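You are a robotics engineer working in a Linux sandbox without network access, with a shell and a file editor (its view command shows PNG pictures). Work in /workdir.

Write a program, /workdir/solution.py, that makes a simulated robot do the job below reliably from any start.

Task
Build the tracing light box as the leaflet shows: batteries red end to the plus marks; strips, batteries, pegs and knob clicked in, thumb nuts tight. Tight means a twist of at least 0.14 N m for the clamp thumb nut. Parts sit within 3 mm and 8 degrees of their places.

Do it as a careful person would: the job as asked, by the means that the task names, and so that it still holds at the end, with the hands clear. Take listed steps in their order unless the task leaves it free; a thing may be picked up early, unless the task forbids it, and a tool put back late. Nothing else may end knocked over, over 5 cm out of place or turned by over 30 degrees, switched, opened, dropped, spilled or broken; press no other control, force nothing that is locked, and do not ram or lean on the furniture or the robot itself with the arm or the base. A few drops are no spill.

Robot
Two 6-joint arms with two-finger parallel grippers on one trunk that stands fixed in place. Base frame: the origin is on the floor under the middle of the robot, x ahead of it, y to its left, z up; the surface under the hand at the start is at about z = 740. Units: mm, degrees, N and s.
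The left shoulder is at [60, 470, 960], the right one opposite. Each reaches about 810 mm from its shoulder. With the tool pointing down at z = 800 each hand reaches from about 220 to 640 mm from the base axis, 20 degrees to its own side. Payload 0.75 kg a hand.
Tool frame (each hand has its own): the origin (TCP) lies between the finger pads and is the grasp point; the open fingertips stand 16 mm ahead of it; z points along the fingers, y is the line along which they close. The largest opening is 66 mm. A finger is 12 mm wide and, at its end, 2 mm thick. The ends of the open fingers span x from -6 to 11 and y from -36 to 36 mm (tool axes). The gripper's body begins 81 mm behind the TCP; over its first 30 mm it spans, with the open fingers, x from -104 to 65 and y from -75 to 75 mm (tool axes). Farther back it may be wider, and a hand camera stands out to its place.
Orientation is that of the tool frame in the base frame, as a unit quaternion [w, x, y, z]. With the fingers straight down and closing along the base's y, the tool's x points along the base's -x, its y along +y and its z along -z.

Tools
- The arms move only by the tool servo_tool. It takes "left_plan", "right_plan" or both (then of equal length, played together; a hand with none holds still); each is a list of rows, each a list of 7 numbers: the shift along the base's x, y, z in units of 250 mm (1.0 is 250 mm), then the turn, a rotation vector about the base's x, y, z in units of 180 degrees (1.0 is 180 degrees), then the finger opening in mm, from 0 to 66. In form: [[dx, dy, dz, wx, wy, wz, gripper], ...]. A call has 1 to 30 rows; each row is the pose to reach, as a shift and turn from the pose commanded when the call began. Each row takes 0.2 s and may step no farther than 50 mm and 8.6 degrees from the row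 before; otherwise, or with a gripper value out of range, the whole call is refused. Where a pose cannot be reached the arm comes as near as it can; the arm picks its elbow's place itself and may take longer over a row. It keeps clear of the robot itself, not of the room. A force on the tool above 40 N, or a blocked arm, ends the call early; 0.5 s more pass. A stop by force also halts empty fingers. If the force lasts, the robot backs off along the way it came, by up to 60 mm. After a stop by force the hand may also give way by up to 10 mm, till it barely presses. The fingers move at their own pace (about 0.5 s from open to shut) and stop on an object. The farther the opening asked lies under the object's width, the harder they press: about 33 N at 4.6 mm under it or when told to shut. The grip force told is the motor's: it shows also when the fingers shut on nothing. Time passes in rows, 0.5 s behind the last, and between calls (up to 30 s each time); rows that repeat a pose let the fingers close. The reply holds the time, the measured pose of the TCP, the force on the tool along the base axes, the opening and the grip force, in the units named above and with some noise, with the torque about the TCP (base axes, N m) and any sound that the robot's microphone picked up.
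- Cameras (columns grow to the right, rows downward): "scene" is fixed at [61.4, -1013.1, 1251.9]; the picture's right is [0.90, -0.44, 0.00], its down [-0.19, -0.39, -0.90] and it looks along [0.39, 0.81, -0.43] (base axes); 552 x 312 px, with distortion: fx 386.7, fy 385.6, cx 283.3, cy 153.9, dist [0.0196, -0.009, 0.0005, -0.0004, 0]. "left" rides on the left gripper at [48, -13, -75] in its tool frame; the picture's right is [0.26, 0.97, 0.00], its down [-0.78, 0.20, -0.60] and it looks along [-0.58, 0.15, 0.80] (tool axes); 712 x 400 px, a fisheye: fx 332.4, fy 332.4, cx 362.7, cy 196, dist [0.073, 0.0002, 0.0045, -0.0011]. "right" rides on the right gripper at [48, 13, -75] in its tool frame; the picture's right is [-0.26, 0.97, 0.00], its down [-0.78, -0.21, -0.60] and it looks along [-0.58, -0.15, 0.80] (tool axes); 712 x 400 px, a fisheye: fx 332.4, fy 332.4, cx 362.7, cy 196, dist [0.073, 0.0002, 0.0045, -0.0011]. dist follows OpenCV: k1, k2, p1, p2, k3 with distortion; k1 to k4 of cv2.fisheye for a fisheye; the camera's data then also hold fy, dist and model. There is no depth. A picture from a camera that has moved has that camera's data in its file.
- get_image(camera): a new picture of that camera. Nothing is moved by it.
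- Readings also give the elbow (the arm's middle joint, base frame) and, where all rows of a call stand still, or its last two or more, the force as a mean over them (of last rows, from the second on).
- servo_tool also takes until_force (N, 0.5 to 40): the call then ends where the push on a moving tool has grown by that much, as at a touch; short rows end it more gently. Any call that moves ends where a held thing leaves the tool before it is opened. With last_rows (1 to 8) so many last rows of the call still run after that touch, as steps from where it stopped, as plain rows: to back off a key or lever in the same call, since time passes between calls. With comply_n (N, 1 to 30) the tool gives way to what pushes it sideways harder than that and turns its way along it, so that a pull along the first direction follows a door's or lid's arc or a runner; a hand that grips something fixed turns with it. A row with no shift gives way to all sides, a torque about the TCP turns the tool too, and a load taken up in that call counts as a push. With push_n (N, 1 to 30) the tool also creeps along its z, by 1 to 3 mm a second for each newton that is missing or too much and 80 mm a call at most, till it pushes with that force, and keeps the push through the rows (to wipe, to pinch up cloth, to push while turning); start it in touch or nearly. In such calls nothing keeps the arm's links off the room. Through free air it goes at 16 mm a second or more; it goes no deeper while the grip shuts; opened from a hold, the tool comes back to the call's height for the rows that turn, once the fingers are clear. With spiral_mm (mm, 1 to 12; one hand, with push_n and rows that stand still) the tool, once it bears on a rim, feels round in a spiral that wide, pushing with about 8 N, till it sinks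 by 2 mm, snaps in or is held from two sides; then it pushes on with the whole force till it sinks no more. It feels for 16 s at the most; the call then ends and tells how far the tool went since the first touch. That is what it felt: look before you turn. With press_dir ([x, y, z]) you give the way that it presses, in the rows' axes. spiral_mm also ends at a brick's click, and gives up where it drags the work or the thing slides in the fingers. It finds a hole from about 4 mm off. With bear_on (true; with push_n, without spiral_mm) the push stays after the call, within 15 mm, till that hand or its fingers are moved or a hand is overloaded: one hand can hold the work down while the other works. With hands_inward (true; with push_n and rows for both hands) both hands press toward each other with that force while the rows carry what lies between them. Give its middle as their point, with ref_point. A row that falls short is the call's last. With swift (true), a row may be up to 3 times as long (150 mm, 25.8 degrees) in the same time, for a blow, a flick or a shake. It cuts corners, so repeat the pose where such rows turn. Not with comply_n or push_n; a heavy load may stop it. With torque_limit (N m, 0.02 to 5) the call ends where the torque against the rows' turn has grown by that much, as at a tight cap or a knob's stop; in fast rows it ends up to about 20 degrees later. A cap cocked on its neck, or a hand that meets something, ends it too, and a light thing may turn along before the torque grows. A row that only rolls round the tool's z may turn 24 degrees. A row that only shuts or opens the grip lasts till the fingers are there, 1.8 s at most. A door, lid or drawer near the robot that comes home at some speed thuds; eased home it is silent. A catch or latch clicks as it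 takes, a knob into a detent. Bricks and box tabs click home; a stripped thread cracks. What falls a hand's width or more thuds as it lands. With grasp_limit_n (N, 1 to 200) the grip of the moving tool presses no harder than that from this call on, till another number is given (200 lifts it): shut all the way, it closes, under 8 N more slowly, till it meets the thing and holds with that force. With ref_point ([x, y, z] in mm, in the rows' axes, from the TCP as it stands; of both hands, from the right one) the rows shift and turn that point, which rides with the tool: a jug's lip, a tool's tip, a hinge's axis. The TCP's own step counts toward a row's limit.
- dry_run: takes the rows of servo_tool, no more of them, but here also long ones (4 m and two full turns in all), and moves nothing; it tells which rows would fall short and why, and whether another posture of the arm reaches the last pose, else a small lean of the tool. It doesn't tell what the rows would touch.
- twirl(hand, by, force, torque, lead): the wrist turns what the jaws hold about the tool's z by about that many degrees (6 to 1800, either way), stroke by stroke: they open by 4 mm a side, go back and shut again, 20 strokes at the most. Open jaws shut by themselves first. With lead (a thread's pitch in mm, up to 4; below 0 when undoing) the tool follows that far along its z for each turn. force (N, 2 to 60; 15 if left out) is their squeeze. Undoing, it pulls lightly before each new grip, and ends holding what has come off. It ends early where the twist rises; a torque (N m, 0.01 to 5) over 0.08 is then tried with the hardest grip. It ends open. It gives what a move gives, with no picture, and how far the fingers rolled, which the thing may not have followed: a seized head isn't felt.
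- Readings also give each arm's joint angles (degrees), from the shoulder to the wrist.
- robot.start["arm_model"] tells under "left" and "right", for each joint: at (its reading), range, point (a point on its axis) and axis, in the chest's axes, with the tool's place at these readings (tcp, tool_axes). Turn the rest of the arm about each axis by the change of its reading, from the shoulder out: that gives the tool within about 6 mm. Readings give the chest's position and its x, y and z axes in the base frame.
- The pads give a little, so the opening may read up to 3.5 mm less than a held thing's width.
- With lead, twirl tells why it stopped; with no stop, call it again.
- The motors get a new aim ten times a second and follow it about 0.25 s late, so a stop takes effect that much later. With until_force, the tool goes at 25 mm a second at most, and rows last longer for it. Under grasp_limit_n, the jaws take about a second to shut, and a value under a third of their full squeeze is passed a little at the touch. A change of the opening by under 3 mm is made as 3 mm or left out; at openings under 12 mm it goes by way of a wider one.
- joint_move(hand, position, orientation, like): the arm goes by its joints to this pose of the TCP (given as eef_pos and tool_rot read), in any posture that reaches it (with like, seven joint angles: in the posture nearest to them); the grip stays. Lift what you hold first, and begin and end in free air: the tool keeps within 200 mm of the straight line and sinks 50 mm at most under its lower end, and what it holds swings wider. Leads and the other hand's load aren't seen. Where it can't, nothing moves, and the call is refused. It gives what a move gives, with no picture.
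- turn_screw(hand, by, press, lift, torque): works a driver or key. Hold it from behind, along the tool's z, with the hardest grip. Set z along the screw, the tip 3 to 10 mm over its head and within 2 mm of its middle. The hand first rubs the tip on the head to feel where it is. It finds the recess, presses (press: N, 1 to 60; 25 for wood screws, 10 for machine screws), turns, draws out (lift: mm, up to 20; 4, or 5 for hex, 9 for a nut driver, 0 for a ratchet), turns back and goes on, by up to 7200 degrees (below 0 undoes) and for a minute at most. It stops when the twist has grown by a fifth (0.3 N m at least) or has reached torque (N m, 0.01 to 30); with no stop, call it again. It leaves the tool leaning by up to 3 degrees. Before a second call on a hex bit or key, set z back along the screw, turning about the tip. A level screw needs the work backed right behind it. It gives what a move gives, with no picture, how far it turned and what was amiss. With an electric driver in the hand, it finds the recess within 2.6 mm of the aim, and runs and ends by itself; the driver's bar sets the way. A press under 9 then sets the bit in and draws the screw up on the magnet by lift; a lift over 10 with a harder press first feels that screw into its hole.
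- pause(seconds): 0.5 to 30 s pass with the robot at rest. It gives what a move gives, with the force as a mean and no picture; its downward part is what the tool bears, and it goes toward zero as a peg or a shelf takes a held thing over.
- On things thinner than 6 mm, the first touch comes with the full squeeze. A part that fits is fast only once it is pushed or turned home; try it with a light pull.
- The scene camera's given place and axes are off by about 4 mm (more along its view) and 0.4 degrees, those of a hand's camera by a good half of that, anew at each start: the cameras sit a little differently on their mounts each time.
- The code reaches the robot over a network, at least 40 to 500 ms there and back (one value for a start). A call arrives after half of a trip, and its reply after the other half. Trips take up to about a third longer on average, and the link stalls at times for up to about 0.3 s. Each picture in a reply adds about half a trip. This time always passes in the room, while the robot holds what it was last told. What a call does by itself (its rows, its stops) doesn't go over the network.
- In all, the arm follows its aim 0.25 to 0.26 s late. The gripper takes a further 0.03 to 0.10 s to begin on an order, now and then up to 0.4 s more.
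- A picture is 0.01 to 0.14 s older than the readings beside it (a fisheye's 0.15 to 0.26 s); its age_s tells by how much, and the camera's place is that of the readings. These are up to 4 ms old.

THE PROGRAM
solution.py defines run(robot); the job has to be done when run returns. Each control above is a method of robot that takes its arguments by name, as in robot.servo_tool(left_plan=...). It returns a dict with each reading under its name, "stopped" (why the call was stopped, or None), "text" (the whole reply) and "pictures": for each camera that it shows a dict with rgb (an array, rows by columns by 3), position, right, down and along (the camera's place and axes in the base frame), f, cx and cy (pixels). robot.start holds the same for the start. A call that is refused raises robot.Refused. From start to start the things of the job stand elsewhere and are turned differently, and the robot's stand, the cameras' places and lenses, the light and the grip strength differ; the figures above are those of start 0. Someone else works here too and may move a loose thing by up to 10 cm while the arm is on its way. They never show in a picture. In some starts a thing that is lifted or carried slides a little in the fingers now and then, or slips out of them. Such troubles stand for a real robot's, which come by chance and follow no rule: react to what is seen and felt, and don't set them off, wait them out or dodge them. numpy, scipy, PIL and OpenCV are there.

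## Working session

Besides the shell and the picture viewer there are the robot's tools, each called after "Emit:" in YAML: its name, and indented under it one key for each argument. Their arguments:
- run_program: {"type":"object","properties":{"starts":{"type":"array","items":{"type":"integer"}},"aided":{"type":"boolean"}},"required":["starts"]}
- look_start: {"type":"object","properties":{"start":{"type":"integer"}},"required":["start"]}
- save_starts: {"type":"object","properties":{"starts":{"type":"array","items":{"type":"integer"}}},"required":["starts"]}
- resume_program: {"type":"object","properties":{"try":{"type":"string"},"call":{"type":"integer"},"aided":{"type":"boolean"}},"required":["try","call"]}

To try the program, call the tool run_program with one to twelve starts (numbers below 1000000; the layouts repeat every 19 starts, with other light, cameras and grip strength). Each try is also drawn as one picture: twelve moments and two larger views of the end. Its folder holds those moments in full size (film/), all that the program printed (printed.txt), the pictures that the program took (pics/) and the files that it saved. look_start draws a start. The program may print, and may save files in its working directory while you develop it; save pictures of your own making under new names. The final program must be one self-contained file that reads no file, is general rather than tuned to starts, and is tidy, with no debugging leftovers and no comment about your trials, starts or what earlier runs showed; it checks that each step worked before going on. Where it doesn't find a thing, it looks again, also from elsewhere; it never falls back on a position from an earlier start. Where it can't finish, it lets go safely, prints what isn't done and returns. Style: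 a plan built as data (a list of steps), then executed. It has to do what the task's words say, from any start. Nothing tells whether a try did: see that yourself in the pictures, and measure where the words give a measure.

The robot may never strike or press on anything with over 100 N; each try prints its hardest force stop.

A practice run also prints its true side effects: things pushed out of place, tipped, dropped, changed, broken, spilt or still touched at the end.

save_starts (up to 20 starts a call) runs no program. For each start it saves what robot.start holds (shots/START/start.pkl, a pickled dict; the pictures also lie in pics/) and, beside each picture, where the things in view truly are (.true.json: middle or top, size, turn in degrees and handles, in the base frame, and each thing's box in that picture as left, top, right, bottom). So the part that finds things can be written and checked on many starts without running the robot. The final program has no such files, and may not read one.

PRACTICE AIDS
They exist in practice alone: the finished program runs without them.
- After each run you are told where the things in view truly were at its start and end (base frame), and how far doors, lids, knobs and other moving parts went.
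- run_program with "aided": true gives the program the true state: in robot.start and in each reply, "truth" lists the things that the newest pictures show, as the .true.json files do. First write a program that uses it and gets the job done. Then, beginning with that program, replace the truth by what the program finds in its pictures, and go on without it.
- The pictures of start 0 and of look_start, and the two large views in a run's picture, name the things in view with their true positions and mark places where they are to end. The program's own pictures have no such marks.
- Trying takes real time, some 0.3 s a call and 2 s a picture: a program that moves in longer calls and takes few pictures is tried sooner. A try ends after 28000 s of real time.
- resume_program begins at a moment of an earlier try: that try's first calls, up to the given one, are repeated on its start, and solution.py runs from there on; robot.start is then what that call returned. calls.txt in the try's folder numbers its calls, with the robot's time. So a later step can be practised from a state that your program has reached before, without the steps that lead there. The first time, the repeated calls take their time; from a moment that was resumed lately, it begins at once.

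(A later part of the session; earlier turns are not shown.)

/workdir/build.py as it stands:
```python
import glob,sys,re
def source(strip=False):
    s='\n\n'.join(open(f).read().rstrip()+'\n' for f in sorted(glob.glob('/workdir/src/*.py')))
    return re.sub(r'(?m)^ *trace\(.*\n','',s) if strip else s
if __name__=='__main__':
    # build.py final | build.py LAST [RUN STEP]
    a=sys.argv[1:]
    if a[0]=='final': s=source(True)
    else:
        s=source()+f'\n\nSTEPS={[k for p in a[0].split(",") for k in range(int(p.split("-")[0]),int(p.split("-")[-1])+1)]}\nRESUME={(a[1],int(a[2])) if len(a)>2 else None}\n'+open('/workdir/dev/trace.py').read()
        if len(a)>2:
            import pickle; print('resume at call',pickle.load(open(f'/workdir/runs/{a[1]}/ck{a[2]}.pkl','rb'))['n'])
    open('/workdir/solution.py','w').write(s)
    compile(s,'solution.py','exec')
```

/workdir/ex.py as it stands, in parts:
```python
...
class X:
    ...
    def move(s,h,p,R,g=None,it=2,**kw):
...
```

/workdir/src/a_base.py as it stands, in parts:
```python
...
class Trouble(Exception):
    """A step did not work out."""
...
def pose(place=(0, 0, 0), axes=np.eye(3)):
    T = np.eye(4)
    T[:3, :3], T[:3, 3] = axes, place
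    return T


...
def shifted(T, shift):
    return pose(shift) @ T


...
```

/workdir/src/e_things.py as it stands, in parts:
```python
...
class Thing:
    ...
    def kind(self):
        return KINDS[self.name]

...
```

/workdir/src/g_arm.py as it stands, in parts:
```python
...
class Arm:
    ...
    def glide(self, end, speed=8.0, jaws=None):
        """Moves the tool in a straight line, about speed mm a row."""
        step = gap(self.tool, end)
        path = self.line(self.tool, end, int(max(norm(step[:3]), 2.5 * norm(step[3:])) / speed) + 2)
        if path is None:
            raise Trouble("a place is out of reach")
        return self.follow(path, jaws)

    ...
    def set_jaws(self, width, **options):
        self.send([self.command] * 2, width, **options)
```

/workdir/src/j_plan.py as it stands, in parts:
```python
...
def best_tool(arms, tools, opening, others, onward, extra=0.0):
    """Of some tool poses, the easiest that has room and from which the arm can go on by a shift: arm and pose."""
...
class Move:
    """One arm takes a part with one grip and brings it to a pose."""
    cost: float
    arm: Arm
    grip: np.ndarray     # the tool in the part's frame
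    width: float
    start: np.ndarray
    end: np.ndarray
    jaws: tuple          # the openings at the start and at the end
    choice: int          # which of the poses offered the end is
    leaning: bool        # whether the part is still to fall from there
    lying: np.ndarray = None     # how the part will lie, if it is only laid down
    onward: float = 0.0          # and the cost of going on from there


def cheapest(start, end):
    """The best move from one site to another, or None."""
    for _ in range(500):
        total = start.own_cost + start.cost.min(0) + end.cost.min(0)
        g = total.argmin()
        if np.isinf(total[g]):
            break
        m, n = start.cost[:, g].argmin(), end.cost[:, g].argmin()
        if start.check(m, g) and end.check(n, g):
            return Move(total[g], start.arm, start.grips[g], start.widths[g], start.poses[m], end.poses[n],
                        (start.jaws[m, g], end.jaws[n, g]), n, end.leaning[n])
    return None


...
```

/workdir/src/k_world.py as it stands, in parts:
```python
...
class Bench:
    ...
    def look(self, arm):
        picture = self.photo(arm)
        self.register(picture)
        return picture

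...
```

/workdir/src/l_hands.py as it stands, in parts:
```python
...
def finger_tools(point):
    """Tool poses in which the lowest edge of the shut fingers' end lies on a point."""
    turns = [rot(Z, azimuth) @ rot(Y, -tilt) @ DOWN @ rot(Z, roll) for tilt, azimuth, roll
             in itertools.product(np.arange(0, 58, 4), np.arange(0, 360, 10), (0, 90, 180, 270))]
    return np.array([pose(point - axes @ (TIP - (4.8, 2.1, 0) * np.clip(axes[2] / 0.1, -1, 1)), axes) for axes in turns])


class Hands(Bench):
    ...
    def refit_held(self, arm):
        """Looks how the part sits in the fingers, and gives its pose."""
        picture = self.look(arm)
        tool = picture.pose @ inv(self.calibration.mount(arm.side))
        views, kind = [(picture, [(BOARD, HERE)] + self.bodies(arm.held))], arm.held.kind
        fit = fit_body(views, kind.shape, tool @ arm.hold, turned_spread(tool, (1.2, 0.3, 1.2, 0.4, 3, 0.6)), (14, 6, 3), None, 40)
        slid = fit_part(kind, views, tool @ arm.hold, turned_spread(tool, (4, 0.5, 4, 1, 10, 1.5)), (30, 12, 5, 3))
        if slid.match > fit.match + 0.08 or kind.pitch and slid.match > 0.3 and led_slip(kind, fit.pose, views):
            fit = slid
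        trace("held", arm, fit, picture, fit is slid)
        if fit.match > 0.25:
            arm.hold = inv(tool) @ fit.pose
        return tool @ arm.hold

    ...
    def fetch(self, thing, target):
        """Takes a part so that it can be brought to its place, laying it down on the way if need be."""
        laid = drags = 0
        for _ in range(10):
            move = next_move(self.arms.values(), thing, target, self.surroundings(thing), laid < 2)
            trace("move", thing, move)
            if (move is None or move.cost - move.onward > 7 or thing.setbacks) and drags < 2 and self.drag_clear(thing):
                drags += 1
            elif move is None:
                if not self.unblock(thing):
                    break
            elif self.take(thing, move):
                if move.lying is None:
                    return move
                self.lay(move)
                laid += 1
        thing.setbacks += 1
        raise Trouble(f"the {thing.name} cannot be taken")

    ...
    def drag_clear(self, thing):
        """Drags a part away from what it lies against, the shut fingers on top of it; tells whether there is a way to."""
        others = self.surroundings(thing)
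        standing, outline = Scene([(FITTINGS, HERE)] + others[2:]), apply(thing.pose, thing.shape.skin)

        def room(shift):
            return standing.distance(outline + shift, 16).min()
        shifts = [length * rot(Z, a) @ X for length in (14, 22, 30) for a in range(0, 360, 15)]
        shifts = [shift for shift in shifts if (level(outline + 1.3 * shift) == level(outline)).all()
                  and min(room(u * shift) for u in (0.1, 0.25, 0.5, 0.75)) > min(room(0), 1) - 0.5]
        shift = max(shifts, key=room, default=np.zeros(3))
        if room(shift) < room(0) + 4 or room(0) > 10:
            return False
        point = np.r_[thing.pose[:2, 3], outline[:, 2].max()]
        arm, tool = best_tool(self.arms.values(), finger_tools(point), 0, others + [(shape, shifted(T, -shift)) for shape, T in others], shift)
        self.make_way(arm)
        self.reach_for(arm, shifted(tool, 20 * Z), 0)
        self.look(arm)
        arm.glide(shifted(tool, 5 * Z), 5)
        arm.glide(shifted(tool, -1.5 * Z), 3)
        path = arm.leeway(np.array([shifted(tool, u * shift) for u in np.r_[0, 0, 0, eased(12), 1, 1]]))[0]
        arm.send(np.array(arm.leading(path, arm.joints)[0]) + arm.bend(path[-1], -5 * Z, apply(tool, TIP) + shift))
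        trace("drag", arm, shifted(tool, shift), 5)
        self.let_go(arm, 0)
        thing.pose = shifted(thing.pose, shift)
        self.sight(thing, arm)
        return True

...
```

```bash
cd /workdir && cat src/i_find.py; cat dev/trace.py
```

```text
# ----------------------------------------------------------------------------------------------
# Finding the parts
# ----------------------------------------------------------------------------------------------

CELL = 2.0
MAP_X, MAP_Y = np.arange(-250, 290, CELL), np.arange(-640, 520, CELL)
MAP = np.dstack(np.meshgrid(MAP_X, MAP_Y, indexing="ij"))
LEAFLET = Shape([block((-3, 0), (-210, 210), (0, 297), "white"), block((-1, 120), (-205, 205), (0, 60), "white")], 50)
LEAFLET_LEAN = 20


def paint_images(picture):
    """For each paint, how much each pixel looks like it, from 0 to 1, judged against what lies around."""
    rgb = picture.image
    r, g, b = np.moveaxis(rgb, -1, 0)
    top = np.maximum(np.maximum(r, g), b) + 8
    ruddy, yellow = (r - g) / top, (g - b) / top
    rows, columns = top.shape
    pixels = np.dstack(np.meshgrid(np.arange(1.5, columns, 4), np.arange(1.5, rows, 4)))
    _, solid, normal = (scene := Scene([(BOARD, HERE)])).cast(picture.pose[:3, 3], picture.rays(pixels).reshape(-1, 3))
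    behind = scene.looks(solid, normal)[0].reshape(pixels.shape[:2])

    def whole(small):
        return cv2.resize(small.astype(np.float32), (columns, rows))

    def table_mean(image):
        use = ((behind == PAINT["table"]) & picture.free[1::4, 1::4] & (np.abs(yellow[1::4, 1::4] - 0.15) < 0.17)).astype(np.float32)
        return whole(cv2.GaussianBlur(use * image[1::4, 1::4], (0, 0), 9) / (cv2.GaussianBlur(use, (0, 0), 9) + 1e-6))
    mat, wood = whole(behind == PAINT["mat"]), whole(ndimage.binary_dilation(behind == PAINT["wood"]))
    table = whole(behind == PAINT["table"])
    warm = table * np.maximum(table_mean(ruddy + yellow), 0.07) + wood * (1 - table) * 0.3 + (1 - table) * (1 - wood) * 0.4
    least = np.maximum(0.16 + 0.16 * wood, table * (table_mean(ruddy) + 0.1))
    on_rack = ((solid == RACK) & (normal[:, 2] > 0.7)).reshape(behind.shape)
    bare = on_rack & picture.free[1::4, 1::4] & (ruddy[1::4, 1::4] > 0)
    if bare.sum() > 20:
        rack = whole(ndimage.binary_dilation(on_rack))
        warm += rack * (np.clip(np.quantile((ruddy + yellow)[1::4, 1::4][bare], 0.4), 0.07, 0.3) - warm)
        least += rack * (np.clip(np.median(ruddy[1::4, 1::4][bare]) + 0.08, 0.16, 0.32) - least)
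    pale = ramp((ruddy + yellow) / warm, 0.75, 0.45) * ramp(ruddy, -0.11, -0.05)
    glare = mat * (1 - wood) * ramp(g, 205, 235) * ramp(ruddy, -0.04, 0)
    return dict(
        blue=ramp(yellow, -0.1, -0.2),
        red=ramp(ruddy, 0.3, 0.5) * ramp(yellow, 0.16, 0.08),
        orange=np.maximum(ramp(ruddy - least, 0, 0.09) * ramp(yellow, 0.08, 0.16) * ramp(yellow - ruddy, 0.16, 0.08),
                          mat * (1 - wood) * ramp(r, 195, 220) * ramp(ruddy, 0.01, 0.05) * ramp(yellow, 0.07, 0.12) * ramp(yellow, 0.42, 0.34)),
        brass=np.maximum(ramp(yellow - 0.1 * (1 - mat), 0.17, 0.28) * ramp(yellow - ruddy, 0.06, 0.16), 0.6 * glare),
        black=ramp(top, 165, 120) * ramp(np.maximum(np.abs(ruddy), np.abs(ruddy + yellow)), 0.2, 0.1) * ramp(ruddy, -0.15, -0.09),
        led=ramp(yellow - table * table_mean(yellow), 0.04, 0.12) * ramp(ruddy, 0.14, 0.08) * ramp(ruddy, -0.1, -0.05) * ramp(g, 120, 160),
        white=pale * ramp(top, 115, 160), grey=pale * ramp(top, 60, 90))


def likeness(picture, paints, pixels):
    """How much the picture looks like any of these paints at the pixels."""
    if picture.paints is None:
        picture.paints = {name: (255 * image).astype(np.uint8) for name, image in paint_images(picture).items()}
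    grid = np.asarray(pixels, np.float32).reshape(len(pixels), -1, 2)
    found = [cv2.remap(picture.paints[name], grid[..., 0], grid[..., 1], cv2.INTER_LINEAR) for name in paints]
    return np.max(found, axis=0).reshape(pixels.shape[:-1]) / 255


def height_map(bodies):
    """The level of the broad surfaces of these bodies over the map's cells."""
    scene, heights = Scene(bodies), np.full(MAP.shape[:2], TABLE_LEVEL, np.float32)
    for middle, reach in zip(scene.middle, scene.extent):
        if min(reach[:2]) > 8:
            under = np.ix_(np.abs(MAP_X - middle[0]) <= reach[0], np.abs(MAP_Y - middle[1]) <= reach[1])
            heights[under] = np.maximum(heights[under], middle[2] + reach[2])
    return heights


HEIGHTS = height_map([(BOARD, HERE)])


def paint_map(pictures, paints, heights):
    """How much each cell of the map, at these heights, looks like the paints, and whether it was seen."""
    ground = np.dstack([MAP, heights])
    total, weight = np.zeros(heights.shape), np.zeros(heights.shape)
    for picture in pictures:
        eye = picture.pose[:3, 3]
        near = tuple(slice(*np.searchsorted(axis, (at - 2 * eye[2], at + 2 * eye[2]))) for axis, at in zip((MAP_X, MAP_Y), eye))
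        if ground[near].size:
            pixels, ray = picture.project(ground[near]), ground[near] - eye
            steep = picture.shows(pixels) * ramp(-unit(ray)[..., 2], 0.45, 0.95) ** 2 * (250 / np.linalg.norm(ray, axis=2)) ** 2
            total[near] += steep * likeness(picture, paints, pixels)
            weight[near] += steep
    return (total / np.maximum(weight, 1e-3)).astype(np.float32), (weight > 0.01).astype(np.float32)


def find_leaflet(pictures):
    """The pose of the leaflet's stand, by its lower edge."""
    pale, seen = paint_map(pictures, ("grey",), np.full(MAP.shape[:2], TABLE_LEVEL))
    pale = (pale - 0.4) * seen * (MAP[..., 0] > MAT_X[1])
    grid, best = np.dstack(np.meshgrid(np.arange(-50, 51), np.arange(-120, 121), indexing="ij")) * CELL, (0, None)
    for yaw in range(-16, 17, 2):
        x, y = np.moveaxis(grid @ rot(Z, yaw)[:2, :2], -1, 0)
        template = ((np.abs(y) < 208) & (np.abs(x) < 20)) * np.sign(x) - ((np.abs(np.abs(y) - 220) < 12) & (x > 0) & (x < 20))
        _, score, _, (j, i) = cv2.minMaxLoc(cv2.filter2D(pale, -1, template.astype(np.float32), borderType=cv2.BORDER_CONSTANT))
        if score > best[0]:
            best = score, pose((MAP_X[i], MAP_Y[j], TABLE_LEVEL), rot(Z, yaw) @ rot(Y, LEAFLET_LEAN))
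    return best[1] if best[0] > 500 else None


def candidates(kind, pictures, heights, allowed):
    """Places and headings, best first, where the pictures show a patch of the kind's size and paints."""
    length, width, tall = np.ptp(kind.shape.skin @ kind.rests[0][0].T, axis=0)
    patch, seen = paint_map(pictures, [name for name in kind.paints if name != "grey"], heights + kind.raised + 0.7 * tall)
    half = int(np.hypot(length, width) / 2 / CELL) + 12
    grid = np.dstack(np.meshgrid(*[np.arange(-half, half + 1) * CELL] * 2, indexing="ij"))
    responses, yaws = [], np.arange(0, 180, 6) if max(length, width) > 40 else np.arange(0, 180, 45)
    for yaw in yaws:
        out = (np.abs(grid @ rot(Z, yaw)[:2, :2]) - (length / 2, width / 2)).max(2)
        inner, ring = (cv2.filter2D(patch, -1, k) / np.maximum(cv2.filter2D(seen, -1, k), least) for mask, least in
                       ((out < -0.5, 0.7), ((out > 5) & (out < 15), 0.3)) for k in [(mask / mask.sum()).astype(np.float32)])
        responses.append(inner - 1.3 * ring)
    best = np.max(responses, axis=0) * allowed
    peaks = np.argwhere((best == ndimage.maximum_filter(best, 7)) & (best > 0.17))
    return [(np.r_[MAP[i, j], heights[i, j] + kind.raised], yaws[np.argmax([r[i, j] for r in responses])])
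            for i, j in sorted(peaks, key=lambda peak: -best[tuple(peak)])]


def evidence(kind, T, views):
    """How well the colours in the views bear out a part at this pose (up to 1), and the shift that they suggest."""
    score, shift, weight = 0.0, np.zeros(3), 0.0
    for picture, others in views:
        outline = picture.project(apply(T, kind.shape.skin))
        scale = picture.focal[0] / norm(T[:3, 3] - picture.pose[:3, 3])
        step = max(np.sqrt(cv2.contourArea(cv2.convexHull(outline.astype(np.float32))) / 350), 0.9)
        margin = int(max((7 if kind.shape.size < 20 else 4) * scale / step, 2))
        low = np.maximum(outline.min(0) - margin * step, 0)
        high = np.minimum(outline.max(0) + margin * step, picture.free.shape[::-1])
        if (high - low < 2 * step).any():
            continue
        pixels = np.dstack(np.meshgrid(np.arange(low[0], high[0], step), np.arange(low[1], high[1], step)))
        hull = np.zeros(pixels.shape[:2], np.uint8)
        cv2.fillConvexPoly(hull, cv2.convexHull(np.round((outline - low) / step).astype(np.int32)), 1)
        pixels = pixels[(cv2.dilate(hull, np.ones((2 * margin + 1,) * 2, np.uint8)) > 0) & picture.shows(pixels)]
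        scene = Scene([(kind.shape, T)] + others)
        _, solid, normal = scene.cast(picture.pose[:3, 3], picture.rays(pixels))
        paint, own = scene.looks(solid, normal)[0], (solid >= 0) & (solid < scene.first[1])
        painted = np.isin(paint, [PAINT[name] for name in kind.paints])
        counted = own & (painted | (normal[:, 2] > 0.7) & (paint == PAINT["alloy"]))
        if counted.sum() > 10:
            inside = likeness(picture, kind.paints, pixels)
            for name in {"blue", "red"} & set(kind.paints):
                inside = np.where(paint == PAINT[name], likeness(picture, [name], pixels), inside)
            around = ~own & ~painted & ~np.isin(paint, (PAINT["alloy"], PAINT["hole"]))
            outside = likeness(picture, [name for name in kind.paints if name not in ("led", "grey")], pixels)
            sharp = counted.sum() * (step / scale) ** 2 * min(scale, 2.5) ** 2
            score += sharp * (inside[counted].sum() - 0.7 * outside[around].sum()) / counted.sum()
            share = np.where(own | around, outside, 0) + 1e-6
            middles = picture.on_level(np.array([pixels[own].mean(0), share @ pixels / share.sum()]), T[2, 3])
            shift += sharp * (middles[1] - middles[0])
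            weight += sharp
    return score / max(weight, 1e-9), shift / max(weight, 1e-9)


def marked(kind, T, views):
    """How well the views show a small part's LEDs or hole where this pose has them, from -1 to 1; 0 if hidden."""
    shape = kind.shape
    marks = np.flatnonzero(np.isin(shape.paint, (PAINT["led"], PAINT["hole"])))
    if len(marks) == 0 or shape.size > 60:
        return 0.0
    leds = shape.paint[marks[0]] == PAINT["led"]
    around = np.array([(np.cos(a), np.sin(a), 0) for a in np.arange(8) * np.pi / 4])
    votes = [0.0]
    for (picture, others), face in itertools.product(views, BOTH):
        eye = picture.pose[:3, 3]
        sharp = face * unit(eye - T[:3, 3]) @ T[:3, 2] * picture.focal[0] / norm(eye - T[:3, 3])
        if sharp < 0.3:
            continue
        height = (shape.high if face > 0 else shape.low)[2] * Z
        spots = shape.middle[marks] * (1, 1, 0) if leds else 1.6 * around
        points = apply(T, np.vstack([spots, spots + (5, 0, 0) if leds else 6.5 * around]) + height)
        depth = Scene([(shape, T)] + others).cast(eye, unit(points - eye))[0]
        pixels = picture.project(points)
        clear = (picture.shows(pixels) & (depth > np.linalg.norm(points - eye, axis=1) - 1.5)).reshape(2, -1).all(0)
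        if clear.sum() >= 3:
            spot, side = picture.colours(pixels).reshape(2, -1, 3)[:, clear] + 10
            contrast = (np.median(side[:, 2] / side[:, 1] - spot[:, 2] / spot[:, 1]) / 0.05 if leds
                        else (1 - spot.mean() / side.mean()) / 0.1)
            there = abs(shape.middle[marks[0], 2] + face * shape.half[marks[0], 2] - height[2]) < 1
            votes.append((np.clip(contrast - 1, -1, 1) if there else np.clip(1 - contrast, -1, 0)) * min(sharp, 1))
    return float(np.clip(max(votes) + min(votes), -1, 1))


def lying_spread(place, lift, lean, turn):
    return np.diag(np.array([place, place, lift, lean, lean, turn], float) ** 2)


def askew(kind, T):
    """By how many degrees a part is off the nearest of the ways in which it lies on a level surface."""
    if kind.round:
        return min(abs(angle(T[:3, 2], Z) - angle(s * axes[:, 2], Z)) for axes, _ in kind.rests for s in BOTH)
    return min(angle(T[2, :3], s * axes[2]) for axes, _ in kind.rests for s in BOTH)


def set_down(kind, place, axes):
    """The pose of a part with these axes that touches the mat at a place."""
    return pose(np.r_[place[:2], -(kind.shape.skin @ axes[2]).min()], axes)


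def settled(kind, T):
    """The pose nearest to this one in which a part lies on the bare mat or table."""
    ups = np.array([T[:3, :3] @ (axes[2] @ twin) for axes, _ in kind.rests for twin in kind.twins])
    up = ups[ups[:, 2].argmax()]
    return shifted(set_down(kind, T[:3, 3], rot(np.cross(up, Z), angle(up, Z)) @ T[:3, :3]), level(T[:3, 3]) * Z)


def off_fittings(points):
    """How far these points stay from what stands on the board, seen from above; below 0 if any lies over it."""
    return Scene([(FITTINGS, HERE)]).distance(np.c_[points[:, :2], level(points) + 2], 5).min()


def on_flat_ground(kind, T):
    """Whether a part at this pose has nothing but level mat or table under it."""
    small = kind.shape.size < 20
    outline = apply(T, kind.shape.skin * (0.9 if small else 1.1))
    return not kind.raised and np.ptp(level(outline)) == 0 and off_fittings(outline) > (-1 if small else 2)


def worth_of(kind, fit, views):
    """How well the views bear out a fit. Glare has no edges; on the pale fittings, a strip needs its LEDs to be seen."""
    marks = marked(kind, fit.pose, views)
    return (evidence(kind, fit.pose, views)[0] + 0.6 * fit.match + 0.25 * marks - 0.003 * askew(kind, fit.pose)
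            - 0.03 * (fit.pose[2, 2] < -0.7) - 0.3 * ramp(fit.match, 0.12, 0.03)
            - 0.55 * (kind.pitch and marks < 0.3 and off_fittings(fit.pose[None, :3, 3]) < 2))


def led_slip(kind, T, views):
    """By how many whole LEDs a strip lies farther along than this pose has it; None if the views show no row of them."""
    leds = kind.shape.middle[kind.shape.paint == PAINT["led"]]
    places = np.arange(-5, len(leds) + 5)
    spots = leds[0] + kind.pitch * places[:, None] * X
    points = apply(T, np.vstack([spots + way * kind.pitch / 2 * X for way in (0, -1, 1)]))
    votes, lit = np.zeros(len(places)), False
    for picture, others in views:
        eye, pixels = picture.pose[:3, 3], picture.project(points)
        depth = Scene(others).cast(eye, unit(points - eye))[0]
        sharp = unit(eye - points) @ T[:3, 2] * picture.focal[0] / np.linalg.norm(points - eye, axis=1)
        clear = (picture.shows(pixels) & (depth > np.linalg.norm(points - eye, axis=1) - 1.5) & (sharp > 0.3)).reshape(3, -1).all(0)
        colours = picture.colours(pixels).reshape(3, -1, 3) + 10
        blue = colours[..., 2] / colours[..., 1]
        contrast = np.where(clear, np.minimum(blue[1], blue[2]) - blue[0], 0)
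        usual = np.sort(contrast)[-3]
        if usual > 0.06:
            votes, lit = votes + clear * np.clip(3 * contrast / usual - 1, -1, 1), True
    slips = np.arange(-5, 6)
    scores = [votes[(places >= slip) & (places < slip + len(leds))].sum() - 0.3 * abs(slip) for slip in slips]
    return slips[np.argmax(scores)] if lit else None


def fit_part(kind, views, guess, spread, reaches, tries=40):
    """Fits a part. A strip may seem to fit farther along itself, so its LEDs are counted, or else its ends sought."""
    def farther(fit, by):
        return fit_body(views, kind.shape, fit.pose @ pose(by * kind.pitch * X), spread, (8, 3), None, 12)

    def merit(fit):
        return fit.match + 0.6 * evidence(kind, fit.pose, views)[0]
    best = fit_body(views, kind.shape, guess, spread, reaches, None, tries)
    slip = led_slip(kind, best.pose, views) if kind.pitch else 0
    if slip is not None:
        return farther(best, slip) if slip else best
    for way in BOTH:
        for _ in range(5):
            other = farther(best, way)
            if merit(other) < merit(best) + 0.04:
                break
            best = other
    return best


def best_of(accounts):
    return max(accounts, key=lambda account: account[0])


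def identify(kind, spot, yaw, views):
    """Accounts of a part lying near a spot, in the likeliest of the ways it can lie: the worth and the fit of each."""
    guesses, long = [], kind.shape.size > 20
    for rest, (axes, period) in enumerate(kind.rests):
        for turn in yaw + np.arange(0, max(period, 1), 180 if long else 30):
            lying = rot(Z, turn) @ axes
            points = kind.shape.skin @ lying.T
            T = pose(spot - np.r_[(points.min(0) + points.max(0))[:2] / 2, points[:, 2].min()], lying)
            score, shift = evidence(kind, T, views[:2])
            guess = score, T, rest
            if not long:
                guess = max(guess, (evidence(kind, shifted(T, shift), views[:2])[0], shifted(T, shift), rest), key=lambda g: g[0])
            guesses.append(guess)
    for socket, turn in itertools.product(kind.sockets, (0,) if kind.round else range(0, 180, 20)):
        if norm((socket - spot)[:2]) < 12:
            guesses.append((evidence(kind, pose(socket, rot(Z, turn)), views[:2])[0], pose(socket, rot(Z, turn)), -1))
    guesses.sort(key=lambda guess: -guess[0])
    tried, accounts = [], []
    for score, T, rest in guesses:
        if tried and (score < max(0.1, guesses[0][0] - 0.3) or tried.count(rest) >= (2 if long else 3)):
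            continue
        tried.append(rest)
        place, lift, lean = (0.6, 0.6, 1.5) if rest < 0 else (2, 0.8, 1.5) if on_flat_ground(kind, T) else (2, 4, 7)
        fit = fit_part(kind, views, T, lying_spread(place * (1 + long), lift, lean, 6 if long else 12), (10, 4), 24)
        accounts.append((worth_of(kind, fit, views) + 0.12 * (rest < 0), fit))
    return accounts


def best_views(pictures, point, size, others, count=3):
    """Those of the pictures that show most of what lies about a point."""
    around = point + size * np.array([(np.cos(a), np.sin(a), 0) for a in np.arange(8) * np.pi / 4] + [(0, 0, 0)])
    merits = []
    for picture in pictures:
        ray = point - picture.pose[:3, 3]
        merits.append(picture.shows(picture.project(around)).mean() ** 2 * ramp(-unit(ray)[2], 0.1, 0.8) / norm(ray))
    return [(pictures[k], others) for k in np.argsort(merits)[::-1][:count] if merits[k] > 0.1 * max(merits)]


def search(wanted, pictures, bodies, heights, allowed):
    """The parts that the pictures show besides the given bodies; wanted: so many of each of some like kinds."""
    found, failures, total, like = [], 0, sum(wanted.values()), KINDS[next(iter(wanted))]
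    for spot, yaw in candidates(like, pictures, heights, allowed):
        others = bodies + [(KINDS[name].shape, fit.pose) for _, name, fit in map(best_of, found)]
        if Scene(others).distance(spot + np.array([5 * Z, 11 * Z])).min() < 1.5:
            continue
        views = best_views(pictures, spot + (0, 0, 5), like.shape.size, others)
        accounts = [(worth, name, fit) for name in wanted for worth, fit in [best_of(identify(KINDS[name], spot, yaw, views))]]
        worth, name, fit = best_of(accounts)
        if worth > 0.62 and (Scene(others).distance(apply(fit.pose, KINDS[name].shape.skin)) < -1.2).mean() < 0.15 + 0.2 * bool(like.sockets):
            found.append(accounts)
        else:
            failures += 1 if fit.match > 0.1 else 0.25
        if sum(best_of(accounts)[0] > 1.0 for accounts in found) >= total or len(found) + failures >= total + 7:
            break
    found = sorted(found, key=lambda accounts: -best_of(accounts)[0])[:total]
    names = [k for k, count in enumerate(wanted.values()) for _ in range(count)]
    choice = max(set(itertools.permutations(names, len(found))), key=lambda c: sum(a[k][0] for a, k in zip(found, c)))
    return [Thing(name, fit.pose, worth) for worth, name, fit in (accounts[k] for accounts, k in zip(found, choice))]
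import pickle,os,glob,time as _time,traceback
np.set_printoptions(precision=1,suppress=True,linewidth=200)
PICS=[]; LOG=open('log.txt','w',buffering=1); STATE={}
def said(r): return ' '.join(l for l in r['text'].split('\n') if l and not l.startswith(('left_','right_','chest','time','truth','left joints allow','right joints allow','stops so far')))[:170]
class Rec:
    def __init__(s,robot,offset=0): s.r=robot; s.start=robot.start; s.Refused=robot.Refused; s.n=offset; s.t=robot.start['time']
    def __getattr__(s,n):
        f=getattr(s.r,n)
        def g(**k):
            try: r=f(**k)
            except s.Refused as e: log('REFUSED',n,str(e)[:150]); raise
            s.n+=1; s.t=r.get('time',s.t)
            if n!='get_image' and said(r) or 'heard' in r['text']: log('  >',said(r))
            return r
        return g
def log(*a): r=STATE['robot']; print(f'{r.t:.0f}#{r.n}',*a,file=LOG)
def lie(t): return f'{t.name} {t.pose[:3,3]} t{angle(t.pose[:3,2],Z):.0f} w{t.worth:.2f}'+' AMB'*t.ambiguous
def note(p,name,T,text): p.held=(name,T); p.note=text; return f'p{PICS.index(p) if p in PICS else -1} m{p.match:.2f}'
def trace(what,*a):
    if what=='register':
        a[0].match=a[1].match
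        if not a[0].registered: log('NOREG p%d %.2f n%d'%(PICS.index(a[0]) if a[0] in PICS else -1,a[1].match,a[1].count))
    elif what in('refit','relocate'): log(what,lie(a[0]),note(a[1],a[0].name,a[0].pose,f'{what} {a[0].worth:.2f}'),*a[2:])
    elif what=='held':
        arm,fit,p,slid=a; g=gap(arm.hold,inv(p.pose@inv(arm.calibration.mount(arm.side)))@fit.pose); log('held %.2f'%fit.match,g,'SLID'*slid,note(p,arm.held.name,fit.pose,'held %.2f'%fit.match),'o',arm.opening)
    elif what=='move':
        t,m=a; log('move',lie(t),None if m is None else f'{m.arm.side} c{m.cost:.1f} tilt{tilt_of(m.start@m.grip):.0f}/{tilt_of(m.end@m.grip):.0f} w{m.width} j{m.jaws[0]:.0f}/{m.jaws[1]:.0f} tip{apply(m.grip,TIP)}'+('' if m.lying is None else f' LAY{m.lying[:2,3]} t{angle(m.lying[:3,2],Z):.0f} lean{askew(t.kind,m.end):.0f} on{m.onward:.0f}'))
    elif what in('feel','push','slide','drag'): log(what,'%.0f'%a[2],-a[0].miss(a[1]),'F%.0f'%a[0].wrench[2*(what!='slide')],a[0].opening)
    elif what=='inspect': log(what,np.array(a[2]),'w%.2f f%.2f'%(a[0].worth,a[3]),note(a[1],a[0].name,a[0].pose,'insp %.2f'%a[0].worth))
    elif what=='nut': log(what,a[0].pose[:3,3],'w%.2f f%.2f'%(a[0].worth,a[2]),note(a[1],'nut',a[0].pose,'nut'))
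    elif what=='stroke':
        if a[1]: log('held back')
    elif what=='astray': log(what,np.array(a[0]))
    elif what=='stock': log(what,'missing',a[0].missing(),'weak',[lie(t) for t in a[0].things if t.worth<.95 and not t.built_in])
    else: log(what,*a)
def keep(b,k):
    pickle.dump(dict(cal=b.calibration.__dict__,things=[t.__dict__ for t in b.things],duds=[t.__dict__ for t in b.duds],leaflet=b.leaflet,home=b.home,n=b.robot.n,arms={s:dict(command=a.command,jaws=a.jaws,anchored=a.anchored) for s,a in b.arms.items()}),open(f'ck{k}.pkl','wb'))
def restore(b,f):
    d=pickle.load(open(f,'rb')); b.calibration.__dict__.update(d['cal']); b.things=[Thing(**t) for t in d['things']]; b.duds=[Thing(**t) for t in d['duds']]; b.leaflet=d['leaflet']; b.home=d['home']; b.robot.n=d['n']
    for s,a in b.arms.items(): a.__dict__.update(d['arms'][s])
    b.renew_landmark()
_look=Bench.photo
def _l(s,arm):
    p=_look(s,arm)
    for q in filter(None,PICS[-45:-30]): q.paints=None
    PICS.append(p); p.time=s.robot.t; p.call=s.robot.n; p.bodies=[(t.name,t.pose) for t in s.things]
    p.match=0
    return p
Bench.photo=_l
def dump(b):
    os.makedirs('pk',exist_ok=True)
    for i,p in enumerate(PICS):
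        if p is not None:
            d=dict(p.__dict__); d['image']=d['paints']=None; d['free']=cv2.imencode('.png',d['free'].astype(np.uint8))[1]; d['rgb']=None; pickle.dump(d,open(f'pk/{i}.pkl','wb')); PICS[i]=None
def run(robot):
    robot=STATE['robot']=Rec(robot); b=Builder(robot); first=0; out=[]
    if RESUME: first=RESUME[1]; restore(b,glob.glob(f'/workdir/runs/{RESUME[0]}/ck{first}.pkl')[0])
    try:
        for k,step in list(enumerate(PLAN))[first:]:
            if k not in STEPS: continue
            keep(b,k); log('=====',k,step.title); t0=robot.t; trouble=carry_out(b,step); dump(b)
            if trouble: print('FAILED',k,step.title,trouble); break
        else: print('done')
    except Exception: log(traceback.format_exc()); print('CRASH',traceback.format_exc()[-300:])
    finally: dump(b)
```

```bash
cd /workdir && cp -r src bak/src_026b && cat > /tmp/e.py <<'EOF'
from dev.ed import *
sub('src/l_hands.py','''            if (move is None or move.cost - move.onward > 7 or thing.setbacks) and drags < 2 and self.drag_clear(thing):
''','''            hemmed_in = move is None or thing.setbacks or move.twist > 20
            if hemmed_in and drags < 2 and self.drag_clear(thing):
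''')
sub('src/l_hands.py','''        if room(shift) < room(0) + 4 or room(0) > 10:
            return False
        point = np.r_[thing.pose[:2, 3], outline[:, 2].max()]
        arm, tool = best_tool(self.arms.values(), finger_tools(point), 0, others + [(shape, shifted(T, -shift)) for shape, T in others], shift)
''','''        if thing.kind.raised or not -3 < room(0) < min(room(shift) - 4, 10):
            return False
        point, passed = np.r_[thing.pose[:2, 3], outline[:, 2].max()], [(shape, shifted(T, -shift)) for shape, T in others]
        try:
            arm, tool = best_tool(self.arms.values(), finger_tools(point), 0, others + passed, shift)
        except Trouble:
            return False
''')
sub('src/j_plan.py','''    leaning: bool        # whether the part is still to fall from there
''','''    leaning: bool        # whether the part is still to fall from there
    twist: float         # by how much the closing jaws must turn the part
''')
sub('src/j_plan.py','''n, end.leaning[n])''','''n, end.leaning[n], start.twist[m])''')
sub('src/n_nuts.py','''        self.look(arm)
        arm.glide(tool, 6)
        arm.set_jaws(0)
        start, end''','''        if not self.look(arm).registered:
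            raise Trouble("the rack cannot be made out")
        arm.glide(tool, 6)
        arm.set_jaws(0)
        start, end''')
EOF
./py /tmp/e.py; ./lg 026_55 19 21 | cut -c1-200 | head -70; ./lg 026_54 1 2 | cut -c1-200 | head -50
```

```text
1756#723 ===== 19 click in flat peg 1
1756#723 move flat peg [-22.8 157. 3.9] t91 w0.92 left c18.7 tilt21/20 w18.0 j34/31 tip[1.9 0. 0.7] LAY[-72. 303.] t90 lean0 on9
1762#725 refit flat peg [-22.1 156.4 5.2] t92 w1.32 p141 m0.67
1766#727 miss [-1.5 0.3 -0.6]
1768#729 TROUBLE the fingers missed the flat peg
1780#736 refit flat peg [-17.4 160.7 4.8] t96 w1.12 p142 m0.64
1780#736 move flat peg [-205.8 -24.8 2.4] t92 w0.91 left c14.9 tilt2/0 w6.0 j13/19 tip[1. 0. -13.2] LAY[-72. 303.] t90 lean0 on9
1785#738 refit flat peg [-206.6 -26. 2.8] t91 w1.31 p143 m0.56
1790#740 miss [-0.5 -0.5 -1.6]
1797#744 held 0.51 [-0.1 -0.4 -0.8 0. -0.4 -0.6] p144 m0.60 o 4.8
1806#750 refit flat peg [-71.5 304.2 3.5] t90 w1.34 p145 m0.61
1806#750 move flat peg [-71.5 304.2 3.5] t90 w1.34 left c9.0 tilt50/40 w18.0 j31/31 tip[1.3 0. 1.5]
1816#753 refit flat peg [-71.6 304.2 3.4] t90 w1.20 p146 m0.68
1821#755 miss [-0.2 0.3 -0.4]
1832#760 held 0.72 [-1.9 0.4 2.6 -0.3 -6.2 -0.4] SLID p147 m0.60 o 16.6
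1836#762 feel 0 [0.5 0.8 4.9] F2 16.6
1838#763 feel 0 [0.6 0.8 3.8] F4 16.6
1843#764 feel 3 [0.1 1.1 3.6] F3 16.6
1843#765 held 0.62 [-0.7 -0.2 0.7 0. -2.7 -0. ] p148 m0.61 o 16.6
1847#766 push 8 [1.5 0.3 3.1] F4 16.6
1850#767 push 13 [-0.5 0.2 1.2] F11 16.6
1854#768 push 19 [-0.7 0.4 0.6] F18 16.6
1861#774 inspect [1.7 3.9 9.5] w1.28 f0.67 p149 m0.67
1875#781 push 9 [-0.8 1. 0.9] F8 0.0
1878#782 > heard: snap
1878#782 push 15 [-1.4 0.8 -3.1] F13 0.0
1886#788 inspect [1.2 2. 3.8] w1.24 f0.58 p151 m0.52
1886#788 ===== 20 click in flat peg 2
1886#788 move flat peg [-17.4 160.7 4.8] t96 w1.12 left c18.6 tilt10/15 w6.0 j18/19 tip[-1.9 0. -13.7] LAY[-152. 215.] t90 lean0 on9
1889#790 refit flat peg [-17. 160.6 3.2] t94 w1.20 p152 m0.66
1894#792 miss [-0.3 0.2 -0.8]
1896#794 TROUBLE the fingers missed the flat peg
1905#801 refit flat peg [-17.3 160.6 3.5] t95 w1.20 p153 m0.65
1905#801 move flat peg [-17.3 160.6 3.5] t95 w1.20 left c18.8 tilt15/20 w6.0 j18/19 tip[1.9 0. -13.9] LAY[-152. 215.] t90 lean0 on9
1908#803 refit flat peg [-17.4 160.5 4.1] t96 w1.25 p154 m0.66
1912#805 miss [0.6 0.1 -0.3]
1915#807 TROUBLE the fingers missed the flat peg
1924#814 refit flat peg [-17.6 160.9 5.2] t96 w1.17 p155 m0.65
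1928#816 NOREG p156 0.00
1964#837 NOREG p166 0.00
1969#841 stock missing [] weak []
1969#841 move flat peg [-17.6 160.9 4. ] t91 w1.01 left c21.0 tilt9/10 w6.0 j22/19 tip[2. 0. -13.5] LAY[-104. 215.] t90 lean0 on9
1982#844 refit flat peg [-17.9 160.5 5.8] t92 w1.30 p169 m0.64
1986#846 miss [0. -0.2 -0.3]
1988#848 TROUBLE the fingers missed the flat peg
1998#855 refit flat peg [-17.9 160.9 6.5] t95 w1.18 p170 m0.66
1998#855 move flat peg [-17.9 160.9 6.5] t95 w1.18 left c15.6 tilt1/5 w6.0 j19/19 tip[-2. 0. -13.4] LAY[-72. 303.] t90 lean0 on9
2001#857 refit flat peg [-17.4 160.4 3.8] t93 w1.26 p171 m0.69
2007#860 miss [-0.8 0.5 -2. ]
2010#862 TROUBLE the fingers missed the flat peg
2020#869 refit flat peg [-17.8 160.9 5.3] t95 w1.19 p172 m0.66
2020#869 move flat peg [-17.8 160.9 5.3] t95 w1.19 left c18.6 tilt20/7 w6.0 j18/13 tip[-0.5 0. -13.4] LAY[-104. 215.] t90 lean18 on9
2023#871 refit flat peg [-17.3 160.5 5.3] t97 w1.22 p173 m0.65
2027#873 miss [1.7 0.3 0.1]
2030#875 TROUBLE the fingers missed the flat peg
2039#882 refit flat peg [-19. 160.9 8.7] t93 w1.16 p174 m0.66
2043#884 NOREG p175 0.00
2080#905 NOREG p185 0.00
2085#909 stock missing [] weak []
2085#909 move flat peg [-18.1 160.8 3.9] t91 w1.02 left c19.3 tilt14/15 w6.0 j18/19 tip[-1.9 0. -13.7] LAY[-152. 215.] t90 lean0 on9
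2097#912 refit flat peg [-18.8 160.7 8.1] t88 w1.28 p188 m0.65
2101#914 miss [0.8 -0.4 -0. ]
2103#916 TROUBLE the fingers missed the flat peg
2112#923 refit flat peg [-19.6 160.7 9.7] t87 w1.14 p189 m0.66
2112#923 move flat peg [-19.6 160.7 9.7] t87 w1.14 left c11.3 tilt2/5 w18.0 j31/31 tip[-0.5 0. 0. ] LAY[-72. 303.] t90 lean0 on9
2116#925 refit flat peg [-17.6 160.4 2.8] t91 w1.29 p190 m0.69
2116#925 move flat peg [-17.6 160.4 2.8] t91 w1.29 left c19.6 tilt19/20 w6.0 j18/19 tip[1.9 0. -13.9] LAY[-152. 215.] t90 lean0 on9
2119#927 refit flat peg [-18.2 160.6 3.6] t92 w1.23 p191 m0.65
2125#930 miss [1.3 -0.5 -0. ]
2128#932 TROUBLE the fingers missed the flat peg
51#24 ===== 1 draw the board within easy reach
78#29 slide 14 [86.5 -3.5 -1.1] F19 19.9
79#30 slide 14 [79.5 -8.2 -1.5] F16 20.2
81#31 slide 14 [73.8 -11.7 -1.4] F19 20.3
83#32 slide 14 [65.9 -13.4 -1.2] F18 20.2
84#33 slide 15 [62.6 -15. -1.2] F21 20.3
86#34 slide 16 [57.6 -16.6 -1.3] F18 20.4
88#35 slide 14 [47.3 -16.6 -1.1] F16 20.2
90#36 slide 17 [47.1 -16.8 -1.1] F20 20.2
92#37 slide 12 [33. -13.2 -0.9] F10 19.9
93#38 slide 15 [33.1 -13.4 -1. ] F19 19.9
95#39 slide 18 [31.6 -13.9 -1. ] F18 20.0
97#40 slide 15 [19.9 -11.9 -0.8] F15 19.9
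98#41 slide 18 [19.8 -12.1 -0.8] F18 19.9
100#42 slide 21 [19.4 -12.1 -0.9] F17 19.9
102#43 slide 16 [4.7 -9.3 -0.9] F13 19.9
119#53 board [470.8 25.4 750.5] -2.1381345042723248
184#78 NOREG p23 0.00
230#99 NOREG p33 0.00
237#103 stock missing [] weak ['knob [201.1 -121.8 -1.4] t1 w0.87']
237#103 ===== 2 click in battery 1
237#103 move battery [-18.6 -486.2 -1. ] t89 w1.25 right c1.2 tilt4/11 w14 j27/27 tip[0. 4. -0.3]
247#105 refit battery [-18.1 -485.5 -3.3] t90 w1.30 p36 m0.48
252#107 miss [0.4 0.6 0.3]
267#112 held 0.53 [-0.4 0.2 -0.3 0. 0.6 0.2] p37 m0.60 o 12.6
272#114 feel 0 [0.4 0.1 11.3] F-1 12.6
274#115 feel 0 [-0.5 -0.3 6.3] F1 12.6
276#116 feel 0 [0.5 -0.4 5. ] F3 12.6
282#117 feel 2 [-0.3 -0.4 4.4] F0 12.6
282#118 held 0.48 [-0.7 -0. 0.9 -0. -1.2 -0.4] p38 m0.61 o 12.6
287#119 > heard: snap
287#119 push 8 [-0.2 0.5 -0.8] F1 12.6
296#125 inspect [1.4 -2.2 0.4] w1.28 f0.57 p39 m0.63
```

```bash
cd /workdir && python build.py 19-20 026_start55 19
```

```text
resume at call 723
```

Emit:
resume_program:
  try: "026_start55"
  call: 723

```text
start 55: the program ran to its end; ended at 2013 s after 121 calls; force stops 1, the hardest at 40 N; side effects: none; picture: runs/028_start55/film.png
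truly, at the start (base frame, mm): diffuser panel middle [518.0, 366.0, 765.0], turned -9.0 degrees; peg bar middle [385.0, 315.0, 761.0], turned -90.0 degrees; scale bar middle [325.0, 315.0, 761.0], turned -90.0 degrees; battery middle [456.0, -371.0, 747.0], turned 7.0 degrees; battery middle [404.0, -380.0, 747.0], turned -172.0 degrees; battery middle [563.0, -207.0, 756.0], turned 91.0 degrees; battery middle [380.0, -260.0, 756.0], turned -72.0 degrees; led strip middle [536.0, -379.0, 746.0], turned -162.0 degrees; led strip middle [435.0, -140.0, 755.0], turned 32.0 degrees; led strip middle [302.0, -56.0, 755.0], turned 17.0 degrees; led strip middle [550.0, -120.0, 755.0], turned 98.0 degrees; led strip middle [530.0, -295.0, 755.0], turned -90.0 degrees; clamp thumb nut middle [377.0, 170.0, 755.0], turned -90.0 degrees; clamp thumb nut middle [590.0, 222.0, 755.0], turned 122.0 degrees; clamp thumb nut middle [624.0, 83.0, 750.0], turned -99.0 degrees; clamp thumb nut middle [377.0, 5.0, 755.0], turned -90.0 degrees
truly, at the end (base frame, mm): diffuser panel middle [468.0, 96.0, 787.0], turned 89.0 degrees; peg bar middle [537.0, 94.0, 786.0], turned -91.0 degrees; scale bar middle [399.0, 98.0, 786.0], turned -91.0 degrees; battery middle [439.0, -39.0, 770.0], turned -91.0 degrees; battery middle [499.0, -40.0, 771.0], turned -91.0 degrees; battery middle [469.0, -39.0, 770.0], turned -92.0 degrees; battery middle [529.0, -41.0, 770.0], turned -91.0 degrees; clamp thumb nut middle [539.0, 172.0, 796.0], turned 26.0 degrees; clamp thumb nut middle [398.0, 19.0, 796.0], turned -147.0 degrees; clamp thumb nut middle [536.0, 16.0, 796.0], turned 71.0 degrees; flat peg middle [538.0, 134.0, 792.0], turned 89.0 degrees; round peg middle [537.0, 94.0,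 793.0], turned -40.0 degrees; flat peg middle [535.0, 54.0, 793.0], turned 89.0 degrees; dimmer knob middle [305.0, -183.0, 757.0], turned 145.0 degrees; light box case middle [467.0, 53.0, 773.0], turned -91.0 degrees; light box project board middle [408.0, 57.0, 749.0], turned -91.0 degrees
done
```

```bash
cd /workdir && ls runs | tail -5 && cut -c1-200 runs/028_start55/log.txt | head -80
```

```text
026_start53
026_start54
026_start55
026_start56
028_start55
1756#723 ===== 19 click in flat peg 1
1756#723 move flat peg [-22.8 157.    3.9] t91 w0.92 left c18.7 tilt21/20 w18 j34/31 tip[1.9 0.  0.7] LAY[-72. 303.] t90 lean0 on9
1769#728 drag 5 [3.9 8.4 0.2] F11 0.0
1776#734 refit flat peg [-20.8 150.7   3.2] t91 w1.15 p1 m0.65
1776#734 move flat peg [-20.8 150.7   3.2] t91 w1.15 left c12.0 tilt1/0 w18 j25/31 tip[1. 0. 0.] LAY[-72. 303.] t90 lean0 on9
1781#736 refit flat peg [-20.9 150.9   3.5] t91 w1.33 p2 m0.68
1786#738 miss [ 0.5 -0.2 -0.9]
1797#743 held 0.50 [-0.1  0.1 -0.1  0.   3.2 -0.1]  p3 m0.67 o 16.6
1806#749 refit flat peg [-72.8 303.9   3.4] t90 w1.35 p4 m0.63
1806#749 move flat peg [-72.8 303.9   3.4] t90 w1.35 left c10.1 tilt45/45 w18 j31/31 tip[1.4 0.  1.4]
1816#752 refit flat peg [-72.8 303.6   3.5] t90 w0.91 p5 m0.72
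1820#754 refit flat peg [-72.7 303.9   4.1] t89 w1.05 p6 m0.67
1828#757 miss [ 0.7  0.4 -0.7]
1839#762 held 0.62 [-1.7  0.3  4.1 -0.2 -6.  -0.4] SLID p7 m0.60 o 16.6
1843#764 feel 0 [1.1 0.2 4.6] F0 16.6
1845#765 feel 0 [1.3 0.  4. ] F5 16.6
1851#766 feel 3 [-1.1  0.6  3.5] F2 16.6
1851#767 held 0.54 [-0.8 -0.1  0.2  0.  -6.5 -0. ]  p8 m0.62 o 16.6
1855#768 push 8 [-0.5  1.   2.1] F6 16.6
1858#769 push 13 [-0.6  1.  -0.5] F10 16.6
1862#770 push 19 [-0.7  0.9 -1.3] F18 16.6
1869#776 inspect [0.5 0.4 3.9] w1.26 f0.57 p9 m0.66
1884#783   > heard: snap
1884#783 push 9 [-2.2  0.5 -2.9] F8 0.0
1891#789 inspect [1.2 1.3 4.5] w1.23 f0.58 p11 m0.53
1891#789 ===== 20 click in flat peg 2
1891#789 move flat peg [-205.8  -24.8    2.4] t92 w0.91 None
1904#794 drag 5 [-0.4 -2.3  1.9] F2 0.0
1912#800 refit flat peg [-212.3  -15.4    3.2] t91 w1.24 p13 m0.61
1912#800 move flat peg [-212.3  -15.4    3.2] t91 w1.24 left c20.5 tilt9/10 w18 j38/31 tip[ 0.5  0.  -0.1] LAY[-72. 303.] t90 lean0 on9
1918#802 refit flat peg [-212.2  -14.7    3.2] t90 w1.26 p14 m0.61
1923#804 miss [1.1 0.1 0.3]
1931#808 held 0.11 [ 0.4 -0.1  0.1 -0.  -0.5 -0. ]  p15 m0.68 o 19.8
1940#814 refit flat peg [-72.1 304.2   3.1] t89 w1.25 p16 m0.73
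1940#814 move flat peg [-72.1 304.2   3.1] t89 w1.25 left c9.5 tilt44/45 w18 j31/31 tip[1.4 0.  1.4]
1946#816 refit flat peg [-72.5 303.4   3.4] t90 w1.09 p17 m0.72
1950#818 miss [ 1.5  0.7 -0.1]
1962#823 held 0.60 [-0.1  0.2  4.5 -0.4  5.   0. ] SLID p18 m0.65 o 16.6
1966#825 feel 0 [-0.3  0.3  6.8] F4 16.6
1972#826 feel 3 [-0.4  0.2  5.8] F1 16.6
1978#827 feel 4 [-0.4  0.1  5. ] F5 16.6
1984#828 feel 5 [-0.3  0.   3.9] F4 16.6
1984#829 held 0.61 [ -0.2   0.1   0.8   0.2 -12.6  -0.3] SLID p19 m0.70 o 16.6
1984#829 astray [ 0.5  4.5 12.4]
1986#831 held 0.59 [-0.2  0.1  0.3 -0.  -0.5 -0. ]  p20 m0.73 o 16.6
1991#833 feel 0 [ 0.9 -0.1  5.2] F1 16.6
1992#834 feel 0 [1.2 0.1 4.6] F2 16.6
1998#835 feel 3 [-0.7  0.7  3.7] F3 16.6
1998#836 held 0.56 [-0.7 -0.1 -0.3 -0.  -4.2 -0. ]  p21 m0.61 o 16.6
2002#837 push 8 [0.7 0.2 2.5] F6 16.6
2005#838   > heard: snap
2005#838 push 13 [-0.5  0.4 -1.5] F10 16.6
2012#844 inspect [1.  0.1 4.7] w1.29 f0.61 p22 m0.59
```

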